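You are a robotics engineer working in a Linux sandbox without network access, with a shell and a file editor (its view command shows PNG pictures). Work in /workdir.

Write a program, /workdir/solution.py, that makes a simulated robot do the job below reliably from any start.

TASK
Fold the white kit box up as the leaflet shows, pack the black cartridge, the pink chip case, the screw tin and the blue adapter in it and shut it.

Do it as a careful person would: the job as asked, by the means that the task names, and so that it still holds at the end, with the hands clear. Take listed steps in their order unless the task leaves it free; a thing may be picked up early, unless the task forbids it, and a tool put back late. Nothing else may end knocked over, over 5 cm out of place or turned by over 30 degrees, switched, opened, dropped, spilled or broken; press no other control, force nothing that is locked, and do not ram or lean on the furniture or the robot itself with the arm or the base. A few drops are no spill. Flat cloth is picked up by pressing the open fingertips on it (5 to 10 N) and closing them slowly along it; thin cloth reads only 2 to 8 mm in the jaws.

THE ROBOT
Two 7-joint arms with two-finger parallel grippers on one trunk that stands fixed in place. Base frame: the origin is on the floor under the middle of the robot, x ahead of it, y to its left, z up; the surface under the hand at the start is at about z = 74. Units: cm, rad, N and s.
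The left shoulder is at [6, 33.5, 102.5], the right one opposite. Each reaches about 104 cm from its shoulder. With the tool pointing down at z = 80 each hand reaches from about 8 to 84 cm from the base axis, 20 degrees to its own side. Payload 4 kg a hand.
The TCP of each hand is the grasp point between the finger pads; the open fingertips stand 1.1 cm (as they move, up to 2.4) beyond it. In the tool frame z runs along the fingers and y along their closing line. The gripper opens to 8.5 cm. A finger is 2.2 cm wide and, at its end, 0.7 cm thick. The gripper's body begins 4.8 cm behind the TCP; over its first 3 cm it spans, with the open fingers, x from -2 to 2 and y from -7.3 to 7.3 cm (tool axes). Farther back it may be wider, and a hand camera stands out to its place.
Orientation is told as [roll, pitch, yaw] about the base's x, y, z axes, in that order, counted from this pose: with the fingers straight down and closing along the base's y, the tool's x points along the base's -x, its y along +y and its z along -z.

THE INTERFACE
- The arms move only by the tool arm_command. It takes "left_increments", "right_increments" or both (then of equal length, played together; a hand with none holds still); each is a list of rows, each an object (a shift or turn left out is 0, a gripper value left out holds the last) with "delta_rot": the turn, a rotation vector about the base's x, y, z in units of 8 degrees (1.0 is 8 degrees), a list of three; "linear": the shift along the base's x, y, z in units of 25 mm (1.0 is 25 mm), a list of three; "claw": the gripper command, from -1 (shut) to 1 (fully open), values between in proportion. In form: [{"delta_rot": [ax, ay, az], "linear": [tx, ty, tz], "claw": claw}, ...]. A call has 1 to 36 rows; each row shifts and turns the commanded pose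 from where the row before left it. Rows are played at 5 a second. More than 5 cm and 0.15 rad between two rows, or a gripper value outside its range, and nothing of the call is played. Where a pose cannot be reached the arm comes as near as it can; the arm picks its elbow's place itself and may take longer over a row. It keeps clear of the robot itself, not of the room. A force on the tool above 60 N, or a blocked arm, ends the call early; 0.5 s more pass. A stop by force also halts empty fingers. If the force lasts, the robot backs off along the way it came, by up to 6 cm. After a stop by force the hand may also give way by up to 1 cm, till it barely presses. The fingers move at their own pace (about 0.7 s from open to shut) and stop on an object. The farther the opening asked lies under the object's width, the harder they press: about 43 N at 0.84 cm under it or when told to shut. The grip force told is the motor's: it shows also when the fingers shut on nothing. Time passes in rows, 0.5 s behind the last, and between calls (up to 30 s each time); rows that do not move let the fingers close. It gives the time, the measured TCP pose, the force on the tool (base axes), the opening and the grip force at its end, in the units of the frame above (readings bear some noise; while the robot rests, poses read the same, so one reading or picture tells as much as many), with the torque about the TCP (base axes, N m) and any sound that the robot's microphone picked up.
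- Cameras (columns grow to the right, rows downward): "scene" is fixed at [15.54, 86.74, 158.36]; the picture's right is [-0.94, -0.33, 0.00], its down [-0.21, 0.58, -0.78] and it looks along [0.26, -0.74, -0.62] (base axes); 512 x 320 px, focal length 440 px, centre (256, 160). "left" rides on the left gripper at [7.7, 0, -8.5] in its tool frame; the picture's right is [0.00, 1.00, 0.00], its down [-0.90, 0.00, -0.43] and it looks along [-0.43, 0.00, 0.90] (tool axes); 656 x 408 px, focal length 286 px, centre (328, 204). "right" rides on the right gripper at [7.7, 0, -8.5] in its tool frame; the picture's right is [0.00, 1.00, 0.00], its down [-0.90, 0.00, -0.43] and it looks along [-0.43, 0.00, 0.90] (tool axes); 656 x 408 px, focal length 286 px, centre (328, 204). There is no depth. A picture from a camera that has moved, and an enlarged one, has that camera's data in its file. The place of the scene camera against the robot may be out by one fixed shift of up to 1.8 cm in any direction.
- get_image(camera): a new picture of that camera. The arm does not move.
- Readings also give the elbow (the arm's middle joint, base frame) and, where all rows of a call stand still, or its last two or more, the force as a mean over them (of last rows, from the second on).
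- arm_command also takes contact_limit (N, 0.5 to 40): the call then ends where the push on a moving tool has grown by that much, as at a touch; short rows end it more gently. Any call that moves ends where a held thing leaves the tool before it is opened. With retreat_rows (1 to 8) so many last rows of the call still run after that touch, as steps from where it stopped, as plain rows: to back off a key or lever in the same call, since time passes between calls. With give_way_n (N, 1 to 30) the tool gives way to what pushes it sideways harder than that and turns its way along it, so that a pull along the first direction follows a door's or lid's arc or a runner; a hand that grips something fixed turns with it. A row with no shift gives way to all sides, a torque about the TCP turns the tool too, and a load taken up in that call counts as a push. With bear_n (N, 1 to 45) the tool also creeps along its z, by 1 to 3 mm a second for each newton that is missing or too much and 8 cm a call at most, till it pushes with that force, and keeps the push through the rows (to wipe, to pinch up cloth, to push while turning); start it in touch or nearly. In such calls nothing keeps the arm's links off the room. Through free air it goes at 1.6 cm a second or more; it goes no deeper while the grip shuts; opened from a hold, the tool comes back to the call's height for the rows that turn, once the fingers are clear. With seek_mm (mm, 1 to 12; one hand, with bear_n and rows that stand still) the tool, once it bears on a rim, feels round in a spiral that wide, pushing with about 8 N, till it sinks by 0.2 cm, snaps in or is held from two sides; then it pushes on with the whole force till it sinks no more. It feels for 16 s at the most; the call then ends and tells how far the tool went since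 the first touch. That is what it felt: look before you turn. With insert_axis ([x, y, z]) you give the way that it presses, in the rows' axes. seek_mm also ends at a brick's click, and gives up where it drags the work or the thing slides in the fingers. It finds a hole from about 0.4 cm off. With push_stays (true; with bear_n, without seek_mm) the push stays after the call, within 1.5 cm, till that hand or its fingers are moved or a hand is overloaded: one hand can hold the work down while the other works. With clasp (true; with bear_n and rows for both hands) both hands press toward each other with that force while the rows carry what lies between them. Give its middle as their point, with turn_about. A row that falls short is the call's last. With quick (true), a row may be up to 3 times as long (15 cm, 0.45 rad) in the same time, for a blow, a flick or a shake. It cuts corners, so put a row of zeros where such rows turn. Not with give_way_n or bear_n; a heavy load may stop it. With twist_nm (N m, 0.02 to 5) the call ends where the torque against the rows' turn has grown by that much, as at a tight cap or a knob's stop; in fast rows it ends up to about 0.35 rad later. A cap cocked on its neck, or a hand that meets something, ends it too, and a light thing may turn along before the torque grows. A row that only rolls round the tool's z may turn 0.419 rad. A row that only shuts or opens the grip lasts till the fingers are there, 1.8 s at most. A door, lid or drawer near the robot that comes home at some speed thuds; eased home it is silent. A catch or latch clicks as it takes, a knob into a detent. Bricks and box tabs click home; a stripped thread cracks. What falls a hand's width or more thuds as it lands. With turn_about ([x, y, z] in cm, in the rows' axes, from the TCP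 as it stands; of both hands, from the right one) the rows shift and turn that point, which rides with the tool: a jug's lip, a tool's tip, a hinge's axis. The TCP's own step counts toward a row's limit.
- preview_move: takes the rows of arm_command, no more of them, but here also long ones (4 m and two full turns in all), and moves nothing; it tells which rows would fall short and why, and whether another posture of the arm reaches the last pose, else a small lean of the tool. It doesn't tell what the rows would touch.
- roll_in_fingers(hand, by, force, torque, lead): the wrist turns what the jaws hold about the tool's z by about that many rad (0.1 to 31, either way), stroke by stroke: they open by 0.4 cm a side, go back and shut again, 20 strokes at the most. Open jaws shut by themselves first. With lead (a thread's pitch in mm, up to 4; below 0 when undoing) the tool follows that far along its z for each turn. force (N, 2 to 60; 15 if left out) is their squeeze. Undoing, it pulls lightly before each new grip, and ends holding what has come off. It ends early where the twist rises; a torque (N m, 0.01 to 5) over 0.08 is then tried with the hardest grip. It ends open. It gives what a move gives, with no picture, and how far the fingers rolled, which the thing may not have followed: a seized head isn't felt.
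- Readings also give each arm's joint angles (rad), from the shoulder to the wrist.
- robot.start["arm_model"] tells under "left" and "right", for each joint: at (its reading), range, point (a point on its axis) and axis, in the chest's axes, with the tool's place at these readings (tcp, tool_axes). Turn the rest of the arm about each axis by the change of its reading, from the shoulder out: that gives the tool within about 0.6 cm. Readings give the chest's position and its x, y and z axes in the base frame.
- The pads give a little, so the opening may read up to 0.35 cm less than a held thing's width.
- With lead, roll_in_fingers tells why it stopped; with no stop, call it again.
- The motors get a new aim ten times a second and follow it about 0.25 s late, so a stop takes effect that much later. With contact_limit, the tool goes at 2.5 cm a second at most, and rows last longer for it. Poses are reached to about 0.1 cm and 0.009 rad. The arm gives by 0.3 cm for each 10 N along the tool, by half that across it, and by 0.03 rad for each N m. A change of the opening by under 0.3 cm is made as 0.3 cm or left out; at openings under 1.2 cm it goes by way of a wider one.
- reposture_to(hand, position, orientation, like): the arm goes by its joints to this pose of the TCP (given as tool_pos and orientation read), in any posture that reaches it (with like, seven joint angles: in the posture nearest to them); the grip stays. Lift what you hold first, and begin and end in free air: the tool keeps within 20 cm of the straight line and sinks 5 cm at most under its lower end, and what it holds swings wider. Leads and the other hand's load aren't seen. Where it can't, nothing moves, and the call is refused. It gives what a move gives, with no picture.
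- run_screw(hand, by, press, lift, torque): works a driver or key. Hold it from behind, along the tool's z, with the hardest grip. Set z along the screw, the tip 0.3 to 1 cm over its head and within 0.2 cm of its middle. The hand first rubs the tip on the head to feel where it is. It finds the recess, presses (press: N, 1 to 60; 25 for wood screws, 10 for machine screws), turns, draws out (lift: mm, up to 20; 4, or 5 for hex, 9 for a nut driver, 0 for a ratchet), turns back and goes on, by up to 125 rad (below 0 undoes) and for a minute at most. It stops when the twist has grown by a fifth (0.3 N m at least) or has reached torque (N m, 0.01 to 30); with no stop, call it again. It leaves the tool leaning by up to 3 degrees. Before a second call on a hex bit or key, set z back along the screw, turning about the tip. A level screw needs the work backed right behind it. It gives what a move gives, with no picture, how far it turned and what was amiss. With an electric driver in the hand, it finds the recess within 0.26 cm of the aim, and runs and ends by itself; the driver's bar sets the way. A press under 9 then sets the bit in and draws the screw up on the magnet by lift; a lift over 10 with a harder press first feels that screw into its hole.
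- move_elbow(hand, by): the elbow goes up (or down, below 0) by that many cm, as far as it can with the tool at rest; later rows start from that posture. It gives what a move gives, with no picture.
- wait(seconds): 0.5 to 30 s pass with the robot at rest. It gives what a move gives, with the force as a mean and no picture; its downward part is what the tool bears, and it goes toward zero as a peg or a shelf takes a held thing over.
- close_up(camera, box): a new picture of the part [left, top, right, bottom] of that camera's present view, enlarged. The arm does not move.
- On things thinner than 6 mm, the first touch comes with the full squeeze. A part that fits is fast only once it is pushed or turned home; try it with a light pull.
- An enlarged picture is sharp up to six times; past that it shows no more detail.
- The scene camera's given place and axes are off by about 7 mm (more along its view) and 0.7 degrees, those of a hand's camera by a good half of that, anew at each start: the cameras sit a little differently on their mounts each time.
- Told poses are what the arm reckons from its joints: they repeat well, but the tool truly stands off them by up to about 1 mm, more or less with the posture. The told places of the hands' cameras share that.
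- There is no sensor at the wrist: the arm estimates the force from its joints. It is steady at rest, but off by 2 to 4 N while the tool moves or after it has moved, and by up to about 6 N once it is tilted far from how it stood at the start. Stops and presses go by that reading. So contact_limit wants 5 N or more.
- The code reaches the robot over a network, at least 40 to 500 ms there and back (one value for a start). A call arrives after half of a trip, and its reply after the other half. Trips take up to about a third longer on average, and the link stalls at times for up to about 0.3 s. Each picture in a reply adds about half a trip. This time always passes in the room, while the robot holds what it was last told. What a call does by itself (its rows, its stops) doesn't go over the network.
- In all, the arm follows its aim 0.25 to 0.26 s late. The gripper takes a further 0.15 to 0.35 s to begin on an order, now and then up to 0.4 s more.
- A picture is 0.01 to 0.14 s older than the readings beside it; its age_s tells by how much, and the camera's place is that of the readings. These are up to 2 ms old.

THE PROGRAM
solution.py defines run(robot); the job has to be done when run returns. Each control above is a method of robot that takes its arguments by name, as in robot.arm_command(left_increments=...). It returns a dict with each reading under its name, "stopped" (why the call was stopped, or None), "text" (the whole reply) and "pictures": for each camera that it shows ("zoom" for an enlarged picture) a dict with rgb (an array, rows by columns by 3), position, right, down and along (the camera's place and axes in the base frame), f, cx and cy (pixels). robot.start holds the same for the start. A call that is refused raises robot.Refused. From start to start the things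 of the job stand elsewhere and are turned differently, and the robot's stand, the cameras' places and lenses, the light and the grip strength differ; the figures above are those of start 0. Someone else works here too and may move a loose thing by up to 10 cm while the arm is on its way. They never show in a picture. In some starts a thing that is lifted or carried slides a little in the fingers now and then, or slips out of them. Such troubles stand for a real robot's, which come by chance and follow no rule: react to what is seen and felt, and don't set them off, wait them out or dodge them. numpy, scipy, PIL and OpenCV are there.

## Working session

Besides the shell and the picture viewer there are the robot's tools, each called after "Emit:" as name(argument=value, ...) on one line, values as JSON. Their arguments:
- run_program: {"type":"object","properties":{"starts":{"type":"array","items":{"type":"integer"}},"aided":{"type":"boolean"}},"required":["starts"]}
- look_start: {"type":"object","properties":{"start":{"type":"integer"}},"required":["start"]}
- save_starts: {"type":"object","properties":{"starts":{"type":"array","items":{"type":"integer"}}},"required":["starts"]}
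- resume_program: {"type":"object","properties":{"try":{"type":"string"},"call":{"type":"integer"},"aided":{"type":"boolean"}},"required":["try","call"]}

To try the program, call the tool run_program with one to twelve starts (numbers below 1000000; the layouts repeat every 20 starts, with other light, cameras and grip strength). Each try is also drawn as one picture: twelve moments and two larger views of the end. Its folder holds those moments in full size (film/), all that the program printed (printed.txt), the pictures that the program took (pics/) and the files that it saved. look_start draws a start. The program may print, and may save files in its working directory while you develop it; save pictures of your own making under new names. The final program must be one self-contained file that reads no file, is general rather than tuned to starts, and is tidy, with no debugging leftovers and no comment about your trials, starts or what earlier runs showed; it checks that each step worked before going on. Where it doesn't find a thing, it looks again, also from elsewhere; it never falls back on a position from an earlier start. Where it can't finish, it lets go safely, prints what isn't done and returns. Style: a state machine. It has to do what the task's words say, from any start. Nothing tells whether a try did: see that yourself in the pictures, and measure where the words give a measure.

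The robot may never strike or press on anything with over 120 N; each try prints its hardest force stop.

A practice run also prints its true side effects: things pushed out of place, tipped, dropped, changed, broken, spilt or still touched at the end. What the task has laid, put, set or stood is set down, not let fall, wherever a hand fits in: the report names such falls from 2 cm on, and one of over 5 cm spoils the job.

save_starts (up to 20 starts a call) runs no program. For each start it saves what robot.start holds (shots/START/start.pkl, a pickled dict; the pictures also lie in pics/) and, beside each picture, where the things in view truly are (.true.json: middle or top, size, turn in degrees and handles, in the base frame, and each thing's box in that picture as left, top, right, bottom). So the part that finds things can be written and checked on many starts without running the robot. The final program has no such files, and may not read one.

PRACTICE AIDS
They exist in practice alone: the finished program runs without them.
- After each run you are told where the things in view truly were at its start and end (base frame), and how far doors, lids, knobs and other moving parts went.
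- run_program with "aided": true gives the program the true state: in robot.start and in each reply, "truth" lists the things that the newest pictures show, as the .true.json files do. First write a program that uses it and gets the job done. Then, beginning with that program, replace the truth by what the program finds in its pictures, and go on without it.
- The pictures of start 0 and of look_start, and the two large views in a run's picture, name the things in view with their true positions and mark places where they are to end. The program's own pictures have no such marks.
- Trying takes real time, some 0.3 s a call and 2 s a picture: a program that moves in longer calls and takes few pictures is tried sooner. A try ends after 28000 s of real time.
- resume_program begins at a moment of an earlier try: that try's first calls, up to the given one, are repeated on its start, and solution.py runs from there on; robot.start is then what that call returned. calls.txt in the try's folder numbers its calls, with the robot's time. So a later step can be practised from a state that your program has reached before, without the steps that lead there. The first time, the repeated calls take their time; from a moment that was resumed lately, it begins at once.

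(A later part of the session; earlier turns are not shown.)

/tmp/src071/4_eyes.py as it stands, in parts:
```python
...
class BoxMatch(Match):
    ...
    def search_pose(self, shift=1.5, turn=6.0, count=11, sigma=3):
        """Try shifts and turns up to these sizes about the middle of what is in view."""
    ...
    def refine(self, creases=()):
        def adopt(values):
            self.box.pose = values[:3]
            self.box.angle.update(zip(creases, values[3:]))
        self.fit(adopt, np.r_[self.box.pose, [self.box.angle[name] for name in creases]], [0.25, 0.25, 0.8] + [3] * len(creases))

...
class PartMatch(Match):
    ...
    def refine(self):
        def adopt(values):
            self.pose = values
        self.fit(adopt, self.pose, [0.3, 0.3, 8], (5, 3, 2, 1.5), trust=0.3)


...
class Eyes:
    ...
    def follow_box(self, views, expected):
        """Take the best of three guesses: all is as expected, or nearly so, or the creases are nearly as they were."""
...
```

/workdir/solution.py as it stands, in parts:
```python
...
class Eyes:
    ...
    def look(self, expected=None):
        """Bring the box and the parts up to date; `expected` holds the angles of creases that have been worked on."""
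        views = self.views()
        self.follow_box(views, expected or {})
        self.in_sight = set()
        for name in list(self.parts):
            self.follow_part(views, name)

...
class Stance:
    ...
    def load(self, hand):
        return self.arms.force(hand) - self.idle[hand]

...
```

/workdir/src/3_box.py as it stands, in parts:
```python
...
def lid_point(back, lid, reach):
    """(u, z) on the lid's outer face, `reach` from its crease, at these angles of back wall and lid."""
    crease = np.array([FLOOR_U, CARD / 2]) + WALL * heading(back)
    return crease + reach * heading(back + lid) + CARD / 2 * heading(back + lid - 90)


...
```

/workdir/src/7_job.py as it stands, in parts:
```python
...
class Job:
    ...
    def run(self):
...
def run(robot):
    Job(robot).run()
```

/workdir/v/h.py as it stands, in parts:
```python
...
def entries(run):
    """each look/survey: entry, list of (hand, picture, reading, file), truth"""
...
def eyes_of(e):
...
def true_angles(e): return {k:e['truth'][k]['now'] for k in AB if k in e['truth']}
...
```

```bash
cd /workdir && grep -n -B22 -A4 'passed its limit at 80' runs/078_start61/log.txt | cut -c1-170 | head -40; echo; grep -B14 -A1 '^!!' runs/078_start65/log.txt | cut -c1-330; grep '^==' runs/078_start65/log.txt | tr '\n' ';'
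```

```text
270-#306 L[3.4 -3.4 0.83|2 -0 1|w3.81 35N]  pink(48.1 -0.5 1.3 y-41)   ! ["stopped in row 11 (left hand): the force on the tool changed by as much as was asked; the comma
271-#307 L[3.4 -3.4 0.77|2 -0 1|w4.69 0N] 
272-#308 L[3.4 -3.4 3.52|-0 -1 -1|w4.69 0N] 
273-#309 L[3.3 -3.4 21.99|-1 -1 -2|w4.69 0N|j7 149] 
274-   ~look #311 0.7s q0.75 box(47.6 4.5 -41.2) pink(47.9 -0.4 137) sight bl,pi,bl,
275-== pack a part screw tin #311 t=630
276-#312 L[-20.9 24.2 21.99|1 -1 -3|w4.69 0N|j7 105] R[16.3 -16.2 21.87|1 -2 -0|w6.53 0N|j7 117] 
277-#313 R[16.3 -16.2 6.88|-0 0 -0|w6.53 0N] 
278-   ~look #315 0.4s q0.76 box(47.6 4.5 -41.2) sight sc,bl,
279-#316 R[16.3 -16.2 2.60|1 -0 0|w6.53 0N]  screw(54.3 -10.5 1.0 y-91)
280-   ~look #318 0.5s q0.76 box(47.6 4.5 -41.2) screw(54.3 -10.5 0) sight sc,bl,
281-!!  the screw tin is no longer where it was
282-== survey screw tin #318 t=642
283-#319 L[-20.8 24.2 24.03|2 0 -3|w4.69 0N|j7 106] R[16.3 -16.2 23.90|0 -0 -2|w6.53 0N|j7 117] 
284-#320 L[-26.8 13.0 24.00|1 1 0|j7 136] R[15.4 -35.0 23.88|1 -0 -0|j7 174] 
285-#323 L[-6.1 25.8 23.95|1 -0 -1|j7 147] R[30.7 -16.2 23.87|0 -1 -1|j7 160] 
286-#326 L[-18.9 22.3 23.95|-2 -1 -2|j7 -92] R[25.8 -28.5 23.88|1 0 -2|j7 -82] 
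287-#327 L[-18.9 22.4 23.96|-2 -1 -2|j7 -92] R[25.8 -28.5 23.87|1 1 -2|j7 -82] 
288-#330 L[-11.6 26.1 24.00|-0 -1 1|j7 -15] R[30.4 -21.7 23.88|1 0 -2|j7 -2] 
289-   ~survey #332 20.6s q0.89 box(47.6 4.4 -41.1) B=44/45 L=43/41 wl=92/94 fp=28/31 sight bl,pi,sc,bl,
290-== pack a part screw tin #332 t=663
291-#333 L[-17.5 26.9 23.93|2 -1 -3|j7 -8] R[14.8 -7.0 21.92|-1 -0 -1|w6.63 0N|j7 -134] 
292:#334 R[14.7 -6.7 13.01|1 0 2|w6.97 0N|j7 -128]  bl=80 br=81 B=0 L=97 box(48.1 4.9 0.2 y-40) black(48.6 8.5 1.2 y-44) pink(48.7 0.0 1.3 y-40)   ! ['stopped in row 6 (r
293:!!  a move was stopped (stopped in row 6 (right hand): the force on the tool passed its limit at 80 N (the readings are from after the stop); the commanded pose is no
294-== survey screw tin #334 t=693
295-#335 R[14.7 -6.8 23.85|-1 0 -2|w6.56 0N|j7 -133]  B=22 L=47
296-#336 L[-19.8 7.5 23.95|1 0 -1|j7 116] R[9.7 -26.7 23.91|1 1 -0|j7 132] 
297-#337 L[-14.7 -0.4 23.97|-0 -1 -2|j7 115] R[3.3 -21.7 23.91|1 -2 -0|j7 139] 

#229 L[-0.0 0.6 5.56|1 -1 3] R[11.5 -11.2 21.59|0 -2 -1|w4.99 0N|j7 94] 
#230 L[-0.0 0.6 1.50|-1 -2 5] R[11.4 -11.3 17.55|1 -3 1|w4.99 0N|j7 102] 
#231 L[0.0 0.6 0.66|-8 -0 29] 
   ~look #233 0.5s q0.75 box(38.6 -3.0 -24.1) sight bl,
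#234 R[11.4 -10.6 12.62|1 -2 -1|w4.99 0N|j7 115] 
#235 R[10.4 -10.6 12.69|2 -3 -1|w4.99 0N|j7 115] 
#236 R[10.3 -10.6 12.63|1 -3 -1|w3.47 0N|j7 115] 
#237 R[10.4 -10.6 12.67|1 -2 -0|w0.27 26N|j7 114]  B=48
#238 R[8.1 -7.6 12.73|-0 -5 4|w0.31 27N|j7 76]  wr=108
#239 R[8.1 -7.6 12.73|0 -5 4|w0.31 27N|j7 76] 
#240 R[8.2 -9.2 12.70|1 -4 2|w0.31 27N|j7 91]  wr=66
#241 R[8.2 -9.2 12.68|0 -0 -0|w2.81 0N|j7 92]  wr=60
#242 R[4.9 -10.7 16.66|0 -3 -0|w2.81 0N|j7 92] 
#243 R[11.1 -13.3 13.43|1 -2 0|w2.81 0N|j7 175]    ! ['right hand out of reach, approached as far as the arm can: row 12 (row 12: joint 6, 7 at its end (1 is at the shoulder); short by 1.0 cm and 0.07 rad)']
!!  the right hand could not reach its pose
== survey right #243 t=520
== survey None #0 t=0;== move a part aside blue adapter #13 t=19;== fold a side left #30 t=51;== fold a side right #50 t=93;== fold ears right #70 t=135;== fold ears left #88 t=172;== roll the front wall None #106 t=211;== slide the box [ 38.3  -3.  -24.2] #146 t=291;== lift the lid's edge None #157 t=324;== raise the lid None #176 t=358;== fold a wing left #195 t=404;== fold a wing right #225 t=473;== survey right #243 t=520;== slide the box [ 43.1   2.9 -17.2] #258 t=548;== fold a wing right #270 t=592;== fold a wing right #292 t=637;== slide the box [ 39.2  -1.3 -17. ] #313 t=670;== pack a part black cartridge #324 t=692;== pack a part pink chip case #349 t=727;== pack a part screw tin #374 t=758;== pack a part blue adapter #398 t=792;== shut the lid None #422 t=826;== draw back None #449 t=887;
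```

```bash
cd /workdir && awk '/== fold a wing right #270/{f=1} /== slide/{f=0} f' runs/078_start65/log.txt | cut -c1-140 | grep -v get_image | head -44; cat > /tmp/a.py <<'E'
import pickle,numpy as np,sys,re,glob
sys.path.insert(0,'/workdir')
import solution as S
for d in sorted(glob.glob(sys.argv[1])):
    L=pickle.load(open(d+'/log.pkl','rb'))
    E=[e for e in L if e.get('state')=='fold a wing' and e['what']=='arm_command']
    if not E: continue
    P=[e for e in L if e['what'].startswith('eyes') and e['call']>=E[0]['call']][0]['pose']
    o=f'{d[-2:]} {np.round(P,0)}'
    for h in S.HANDS:
        Q=[e for e in E if e[h+'_tool_pos'][2]>84 and e[h+'_tool_pos'][2]<94 and (e[h+'_grip_width']>0.15)]
        if Q:
            J=np.degrees([e[h+'_joint angles'] for e in Q]); o+=f" | {h[0]} j5 {J[:,4].min():.0f}..{J[:,4].max():.0f} j6 {J[:,5].min():.0f}..{J[:,5].max():.0f} j7 {J[:,6].min():.0f}..{J[:,6].max():.0f}"
    t=open(d+'/log.txt').read()
    print(o, 'wings',t.count('== fold a wing'),'slides',t.count('== slide'), re.findall(r'~look.* (w[lr]=\d+/\d+)',t))
E
python3 /tmp/a.py 'runs/078_*'
```

```text
== fold a wing right #270 t=592
#271 L[-3.3 22.0 22.79|-1 -0 2|j7 -62] R[10.6 -26.7 21.91|-1 -2 -1|w5.03 0N|j7 -15] 
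#272 L[0.1 0.5 21.96|1 1 0|j7 -110] R[10.9 -11.1 21.96|0 -2 1|w5.03 0N|j7 -145] 
   ~look #274 0.5s q0.80 box(43.3 2.9 -17.5) sight bl,
#275 L[0.1 0.5 5.32|-1 -1 2] R[10.9 -11.2 21.67|2 -1 -1|w5.03 0N|j7 -133] 
#276 L[0.1 0.4 1.22|-2 -1 3] R[11.0 -11.1 17.66|1 -2 1|w5.03 0N|j7 -144] 
#277 L[0.1 0.4 0.65|-10 1 32] 
   ~look #279 0.4s q0.76 box(43.2 2.9 -17.4) sight 
#280 R[11.1 -12.8 12.64|0 -1 0|w2.85 0N|j7 -124] 
#281 R[10.4 -10.2 12.63|1 -2 -0|w2.85 0N|j7 -127] 
#282 R[9.8 -9.1 12.72|2 -4 0|w2.89 0N|j7 -128]  wr=81
#283 R[9.3 -7.8 12.65|2 -8 -2|w2.89 1N|j7 -134]  B=48 L=43 wr=112
#284 R[9.6 -6.0 12.66|-0 -2 1|w3.59 19N|j7 -150]  B=45
#285 R[9.9 -5.8 12.63|-3 1 0|w3.55 30N|j7 -150]  box(43.6 2.8 0.1 y-16)
#286 R[9.6 -5.8 12.71|1 0 -1|w3.51 30N|j7 -150]  B=47 L=41
#287 R[8.9 -5.9 12.67|2 -2 -2|w5.19 0N|j7 -150]  wr=74
#288 R[8.9 -11.6 12.69|-1 0 -1|w5.19 0N|j7 -145] 
#289 L[0.2 0.5 12.03|-1 -1 2|j7 -77] 
#290 L[0.0 0.6 21.96|-3 -1 1|w8.5 0N|j7 -110] R[11.0 -11.0 21.94|0 -1 -0|w8.5 0N|j7 -153] 
   ~look #292 2.2s q0.83 box(43.5 2.8 -16.9) wr=74/74 sight sc,bl,
== fold a wing right #292 t=637
#293 L[0.1 0.6 21.94|0 -1 3|w1.68 2N|j7 -110] R[10.9 -11.0 21.93|1 -1 0|w4.99 0N|j7 -153] 
   ~look #295 0.6s q0.83 box(43.6 2.8 -16.5) sight bl,
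#296 L[0.2 0.4 5.33|-1 -2 1] R[10.9 -11.1 21.65|1 -0 -0|w4.99 0N|j7 -142] 
#297 L[0.1 0.5 1.24|-2 -2 2] R[10.9 -11.0 17.59|1 -1 0|w4.99 0N|j7 -143] 
#298 L[0.2 0.4 0.64|-7 2 31] 
   ~look #300 0.4s q0.82 box(43.4 2.8 -16.5) sight 
#301 R[11.1 -12.8 12.63|1 0 0|w2.81 0N|j7 -123] 
#302 R[10.3 -10.2 12.66|2 -2 -1|w2.81 0N|j7 -126] 
#303 R[9.7 -9.0 12.66|2 -3 -2|w2.81 0N|j7 -128]  wr=83
#304 R[9.3 -7.7 12.71|1 -5 -2|w2.81 0N|j7 -134]  B=50 wr=116
#305 R[9.5 -5.9 12.63|1 -4 -1|w2.89 2N|j7 -150]  B=47 wr=132
#306 R[10.1 -5.8 12.75|1 -0 0|w1.09 3N|j7 -149]  wr=167
#307 R[9.5 -6.0 12.63|2 -3 -2|w2.92 1N|j7 -150]  wr=132
#308 R[8.9 -5.9 12.66|4 -2 -2|w5.19 0N|j7 -151]  wr=96
#309 R[8.9 -11.6 12.64|-0 -1 -2|w5.19 0N|j7 -145] 
#310 L[0.3 0.5 11.92|-3 -3 1|j7 -80] 
#311 L[0.3 0.6 21.91|-0 -1 3|w8.5 0N|j7 -111] R[11.0 -11.2 21.90|0 -1 -2|w8.5 0N|j7 -153] 
   ~look #313 1.9s q0.81 box(43.7 2.7 -17.0) wr=94/96 sight sc,bl,
60 [35. 10. -4.] | l j5 -106..-21 j6 -43..65 j7 54..132 | r j5 -9..10 j6 10..43 j7 -72..82 wings 2 slides 2 ['wl=91/92', 'wr=94/93']
61 [ 48.   4. -21.] | l j5 0..24 j6 16..99 j7 -30..107 | r j5 -13..15 j6 14..49 j7 -69..77 wings 2 slides 4 ['wl=94/94', 'wr=95/95']
62 [41.  2. 27.] | l j5 -62..19 j6 9..47 j7 -62..122 | r j5 -8..19 j6 13..89 j7 -27..104 wings 2 slides 1 ['wl=87/93', 'wr=94/96']
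63 [49. -7. 20.] | l j5 11..34 j6 18..51 j7 -89..56 | r j5 2..25 j6 15..98 j7 -29..109 wings 2 slides 3 ['wl=94/94', 'wr=94/95']
65 [ 39.  -3. -24.] | l j5 1..25 j6 9..83 j7 -41..95 | r j5 -159..-46 j6 -117..39 j7 -151..175 wings 4 slides 3 ['wl=94/93', 'wr=74/74', 'wr=94/96']
67 [ 49.   6. -17.] | l j5 -9..18 j6 14..94 j7 -22..108 | r j5 -5..21 j6 16..51 j7 -77..69 wings 2 slides 4 ['wl=91/92', 'wr=88/86']
68 [ 48. -11.  21.] | l j5 -34..-21 j6 24..63 j7 -60..97 | r j5 6..29 j6 14..92 j7 -35..102 wings 3 slides 4 ['wl=80/61', 'wl=91/90', 'wr=91/92']
70 [ 38.  15. -29.] | l j5 -47..10 j6 1..86 j7 36..123 | r j5 4..39 j6 6..65 j7 -104..33 wings 2 slides 4 ['wl=95/94', 'wr=94/92']
```

```bash
cd /workdir && awk '/== fold a wing/{n++} n==1' runs/078_start68/log.txt | cut -c1-140 | grep -v get_image | head -30; awk '/== fold a wing/{n++} n==2' runs/078_start68/log.txt | cut -c1-140 | grep -v get_image | head -30;  grep -h '~look.*B=' runs/078_start68/log.txt | cut -c1-130; cat v/h.py
```

```text
== fold a wing left #196 t=518
#197 L[9.7 11.1 22.09|-2 -1 -0|w5.05 0N|j7 37] R[-0.1 -0.6 22.07|1 -1 2|j7 -104] 
   ~look #199 0.6s q0.67 box(48.5 -10.5 20.8) sight bl,pi,
#200 L[9.8 11.1 21.69|-3 -0 1|w5.05 0N|j7 64] R[-0.0 -0.6 5.39|1 1 1] 
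#201 L[9.8 11.1 17.67|-3 0 1|w5.05 0N|j7 67] R[-0.1 -0.5 1.39|1 0 3] 
#202 R[-0.1 -0.6 0.68|-5 -1 29] 
   ~look #204 0.4s q0.63 box(48.3 -10.5 21.0) sight 
#205 L[9.8 10.5 12.75|-4 1 3|w5.05 0N|j7 70] 
#206 L[10.3 10.5 12.76|-3 -0 -0|w5.05 0N|j7 70] 
#207 L[10.3 10.5 12.79|-2 -1 1|w3.53 0N|j7 70] 
#208 L[10.3 10.5 12.74|-2 -1 1|w0.3 19N|j7 70] 
#209 L[8.1 7.6 12.78|-1 3 3|w0.3 19N|j7 -60]  B=48 wl=108
#210 L[8.1 7.6 12.78|-1 2 3|w0.3 19N|j7 -60] 
#211 L[8.1 9.1 12.87|-2 -0 2|w0.3 19N|j7 -11]  wl=67
#212 L[8.1 9.0 12.76|-2 -0 0|w2.81 0N|j7 -11]  wl=61
#213 L[4.8 10.5 16.77|-5 1 1|w2.81 0N|j7 -16] 
#214 L[10.0 12.8 12.74|-1 -0 1|w2.81 0N|j7 92] 
#215 L[9.2 10.2 12.79|-3 -0 1|w2.81 0N|j7 89] 
#216 L[8.8 9.5 12.71|-3 8 1|w2.85 1N|j7 87]  B=46 wl=64 box(48.8 -10.5 0.1 y19)
#217 L[8.6 8.3 12.67|-1 11 3|w2.89 2N|j7 82]  B=49 wl=75 box(49.4 -10.8 0.1 y16)
#218 L[9.0 6.6 12.68|-0 12 1|w2.93 3N|j7 68]  wl=94 box(49.9 -11.1 0.1 y11)
#219 L[9.3 6.4 12.69|-3 9 2|w1.44 8N|j7 69]  B=46
#220 L[8.7 6.1 12.76|-1 5 1|w2.85 1N|j7 69]  wl=101
#221 L[7.9 6.1 12.77|-1 4 1|w5.28 0N|j7 68]  wl=98
#222 L[7.8 11.6 12.75|-2 0 2|w5.24 0N|j7 77]  B=48 wl=61
#223 R[0.1 -0.6 12.04|1 -0 0|j7 -81]  box(49.5 -10.8 0.1 y9)
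#224 L[10.0 11.0 22.14|-3 -1 0|w8.51 0N|j7 39] R[0.1 -0.7 22.05|2 1 1|w8.51 0N|j7 -105] 
   ~look #226 2.0s q0.59 box(49.6 -10.6 14.9) wl=80/61 sight bl,pi,
== fold a wing left #226 t=590
#227 L[9.8 11.1 22.18|-5 -2 3|w5.05 0N|j7 46] R[-0.1 -0.7 22.07|1 3 0|j7 -109] 
   ~look #229 0.7s q0.78 box(49.6 -10.8 9.2) sight bl,pi,
#230 L[9.8 11.0 21.75|-4 -2 2|w5.05 0N|j7 75] R[-0.1 -0.6 5.38|2 1 1] 
#231 L[9.8 11.0 17.75|-1 -0 2|w5.05 0N|j7 78] R[-0.1 -0.6 1.41|0 0 1] 
#232 R[-0.1 -0.6 0.68|-5 -2 30] 
   ~look #234 0.4s q0.73 box(49.5 -10.8 9.3) sight 
#235 L[10.0 12.7 12.78|-2 -1 2|w2.85 0N|j7 97] 
#236 L[9.3 10.1 12.80|-4 1 -0|w2.85 0N|j7 94]  wl=66
#237 L[8.9 9.5 12.77|-1 7 3|w2.85 0N|j7 93]  wl=74
#238 L[8.3 7.7 12.82|-2 2 2|w2.77 0N|j7 88]  B=53 wl=98 box(50.1 -11.1 0.1 y6)
#239 L[8.7 6.1 12.73|-4 3 1|w2.81 2N|j7 76]  B=50 L=49 wl=134
#240 L[9.1 6.0 12.80|-3 -2 2|w1.18 3N|j7 76]  B=47 wl=157 box(49.5 -12.6 0.1 y13)   ! ['stopped in row 5 (left hand): the held thing left th
#241 L[9.2 6.0 12.63|-3 -2 4|w1.22 4N|j7 76]  B=44
#242 L[8.7 6.1 12.51|-4 2 0|w2.85 0N|j7 76]  wl=123
#243 L[8.0 6.1 12.62|-2 1 1|w5.24 0N|j7 76]  B=46 wl=90
#244 L[7.9 11.7 12.59|-2 1 2|w5.24 0N|j7 83] 
#245 R[0.6 -1.1 13.46|2 2 -0|j7 -89]  L=44
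#246 L[8.9 12.3 21.95|-2 -4 -0|w8.51 0N|j7 47] R[0.2 -0.5 21.91|1 1 1|w8.51 0N|j7 -110] 
   ~look #248 1.8s q0.78 box(49.6 -12.6 12.4) wl=91/90 sight bl,
   ~look #185 8.7s q0.84 box(49.9 -10.5 49.0) B=45/46 L=48/43 fp=24/33 sight bl,pi,sc,
   ~look #403 0.4s q0.78 box(50.5 -12.5 51.0) bl=90/90 br=90/90 B=90/91 L=72/73 sight 
"""harness: replay logged looks/surveys with the current src"""
import sys,glob,pickle,time,numpy as np
from PIL import Image
exec(''.join(open(f).read() for f in sorted(glob.glob('/workdir/src/[1-7]_*.py'))))
AB = {'left side':'SL','right side':'SR','left front ear':'fl','right front ear':'fr','left back ear':'bl','right back ear':'br','front wall':'F','wall top':'T','inner wall':'I','back wall':'B','lid':'L','left lid wing':'wl','right lid wing':'wr','lid flap':'fp'}
def short(n): return n.replace('white kit box','').strip() or 'box'
def entries(run):
    """each look/survey: entry, list of (hand, picture, reading, file), truth"""
    d=f'/workdir/runs/{run}'; L=pickle.load(open(d+'/log.pkl','rb')); fs=sorted(glob.glob(d+'/pics/*.png'))
    n=sum(len(e.get('pictures',{})) for e in L if e['what']!='start'); fs=fs[len(fs)-n:]
    T={}; out=[]; k=0; reading=None; cur=None; state=None
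    for e in L:
        T.update({short(t['name']):t for t in e.get('truth') or []})
        if e['what'].startswith('eyes.'):
            cur=dict(e,shots=[],want=2 if e['what']=='eyes.look' else 8,state=state); out.append(cur); continue
        if 'left_tool_pos' in e: reading=e
        state=e['state']
        if e['what']=='start': continue
        for c in sorted(e['pictures']):
            assert fs[k].endswith(c+'.png'),(fs[k],c)
            if cur and len(cur['shots'])<cur['want']:
                cur['shots'].append((c,e['pictures'][c],reading,fs[k])); cur['truth']=dict(T); cur['state']=state
            k+=1
    return [e for e in out if len(e['shots'])==e['want']]
def eyes_of(e):
    arms=Arms.__new__(Arms); box=Box(None if e['pose'] is None else e['pose'].copy(),e['angle']); eyes=Eyes(None,arms,box)
    eyes.parts.update({n:p.copy() for n,p in e['parts'].items()}); eyes.wood.update(e['wood'])
    for h in HANDS: eyes.mounts[h][:]=e['mounts'][h]
    V=[]
    for c,p,r,f in e['shots']:
        arms.reading=r; v=View(c,dict(p,rgb=np.array(Image.open(f).convert('RGB'))),eyes.mounts[c],eyes.wood[c]); v.file=f
        v.clear=v.clear_of(hand_solids(arms,c,True)+hand_solids(arms,OTHER[c],False)); V.append(v)
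    return eyes,V
def true_angles(e): return {k:e['truth'][k]['now'] for k in AB if k in e['truth']}
def true_pose(e): t=e['truth']['inside'] if 'inside' in e['truth'] else e['truth']['box']; return np.r_[t['centre'][:2],t['yaw']+90]
def diff(e,angle,lim=6):
    t=true_angles(e); return ' '.join(f'{AB[k]}{angle[k]:.0f}/{t[k]:.0f}' for k in t if abs(angle[k]-t[k])>lim)
def draw(ms,cols=2,scale=1):
    ims=[]
    for m in ms:
        P,D=m.marks()
        for v in m.views:
            im=np.array(Image.open(v.file).convert('RGB')); s=m.visible(v,P); ev=v.evidence(P[s],D[s],1.5)
            for q,w in zip(v.project(P[s]),ev): cv2.circle(im,tuple(np.round(q*8).astype(int)),10,(0,255,0) if w>.3 else (255,0,255),-1,cv2.LINE_AA,3)
            ims.append(cv2.resize(im,None,fx=scale,fy=scale,interpolation=cv2.INTER_AREA))
    while len(ims)%cols: ims.append(ims[0]*0)
    Image.fromarray(np.vstack([np.hstack(ims[i:i+cols]) for i in range(0,len(ims),cols)])).save('/workdir/v/a.png')
```

```bash
cd /workdir && cat > /tmp/b.py <<'E'
import sys; sys.path.insert(0,'/workdir/v')
from h import *
from multiprocessing import Pool
def u(a): return lid_point(a['back wall'],a['lid'],9.4)[0]
def job(run):
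    o=[]; prev=None
    E=entries(run)
    for i,e in enumerate(E):
        if e['state']=='fold a wing' and e['what']=='eyes.look' and not e['args']:
            eyes,V=eyes_of(e); t=true_angles(e); b=eyes.box; u0=u(b.angle)
            r=[]
            m=BoxMatch(V,b.pose,b.angle); m.search_pose(); m.refine(); m.refine(['back wall','lid','lid flap']); r.append(u(m.box.angle)-u(t))
            eyes.follow_box(V,{k:b.angle[k] for k in ('back wall','lid','lid flap')}); r.append(u(b.angle)-u(t))
            eyes,V=eyes_of(e); b=eyes.box
            eyes.follow_box(V,{'back wall':46,'lid':42,'lid flap':31}); r.append(u(b.angle)-u(t))
            o.append(f"{u0-u(t):+.1f}>"+','.join(f'{x:+.1f}' for x in r))
    return run[-2:]+' '+'  '.join(o)
with Pool(4) as p:
    for l in p.map(job,[f'078_start{s}' for s in (60,61,62,63,65,67,68,70)]): print(l)
E
nproc; time python3 /tmp/b.py; cat > /tmp/q.py <<'E'
import re,glob,collections,numpy as np
Q=collections.defaultdict(list)
for f in glob.glob('/workdir/runs/07[18]_*/log.txt'):
    st=None; last=None
    for l in open(f):
        if l.startswith('=='):
            if last: Q[st].append(last)
            st=' '.join(l.split()[1:4]); last=None
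        m=re.search(r'~look.* q([\d.]+)',l)
        if m: last=float(m.group(1))
for k,v in Q.items(): print(k,len(v),np.sort(v)[:5],np.median(v))
E
python3 /tmp/q.py
```

```text
2
60 +0.0>+0.0,+0.0,+0.0  -0.0>-0.0,+0.3,-0.1  +0.6>+0.4,+0.1,+0.1  +0.5>+0.5,+0.0,+0.0
61 -0.1>-0.1,-0.1,-0.1  -0.1>-0.2,-0.2,-0.2  +0.1>+0.0,-0.0,-0.0  +0.1>-0.0,-0.1,-0.1
62 +0.1>+0.0,+0.0,+0.0  +0.1>+0.0,+0.0,-0.0  +0.5>+0.4,+0.1,+0.0  +0.4>+0.4,+0.1,+0.1
63 -0.0>-0.0,+0.0,-0.0  -0.0>-0.0,-0.0,-0.0  +0.5>+0.5,+0.4,-0.1  +0.5>+0.5,+0.2,+0.2
65 +0.0>+0.0,+0.0,+0.0  +0.0>-0.1,-0.1,-0.1  +0.1>+0.0,-0.0,-0.0  +0.1>+0.1,+0.1,-0.6  -0.3>-0.2,-0.2,-0.1  -0.3>-0.1,-0.1,-0.0  +0.0>+0.1,+0.1,+0.1  -0.0>-0.0,-0.0,-0.0
67 -0.4>-0.3,-0.2,-0.2  -0.4>-0.3,-0.2,-0.3  +0.3>+0.2,+0.4,-0.2  +0.3>+0.2,+0.0,+0.1
68 -1.0>-0.9,-0.2,-0.1  -1.0>-0.9,-0.6,-0.2  -0.2>-0.2,-0.2,+0.1  -0.4>-0.3,-0.3,-0.0  -0.6>-0.5,-0.2,-0.2  -0.6>-0.5,-0.2,-0.2
70 -0.3>-0.2,-0.1,-0.0  -0.3>-0.2,-0.7,-0.7  +0.1>+0.1,+0.0,+0.0  +0.1>+0.0,-0.1,-0.1
fold a side 44 [0.8  0.81 0.81 0.82 0.82] 0.86
fold ears right 22 [0.79 0.8  0.8  0.81 0.81] 0.83
fold ears left 22 [0.74 0.76 0.76 0.78 0.78] 0.805
roll the front 22 [0.81 0.81 0.81 0.83 0.84] 0.855
lift the lid's 10 [0.7  0.71 0.71 0.72 0.73] 0.735
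raise the lid 31 [0.74 0.78 0.78 0.79 0.8 ] 0.84
slide the box 45 [0.7  0.71 0.72 0.73 0.73] 0.82
fold a wing 43 [0.59 0.67 0.68 0.7  0.71] 0.85
pack a part 84 [0.73 0.74 0.75 0.75 0.76] 0.84
shut the lid 8 [0.9  0.91 0.92 0.93 0.93] 0.93
move a part 13 [0.74 0.75 0.77 0.77 0.83] 0.84
fold the flap 12 [0.74 0.78 0.78 0.79 0.8 ] 0.8
real	5m26.152s
user	10m15.571s
sys	0m0.972s
```

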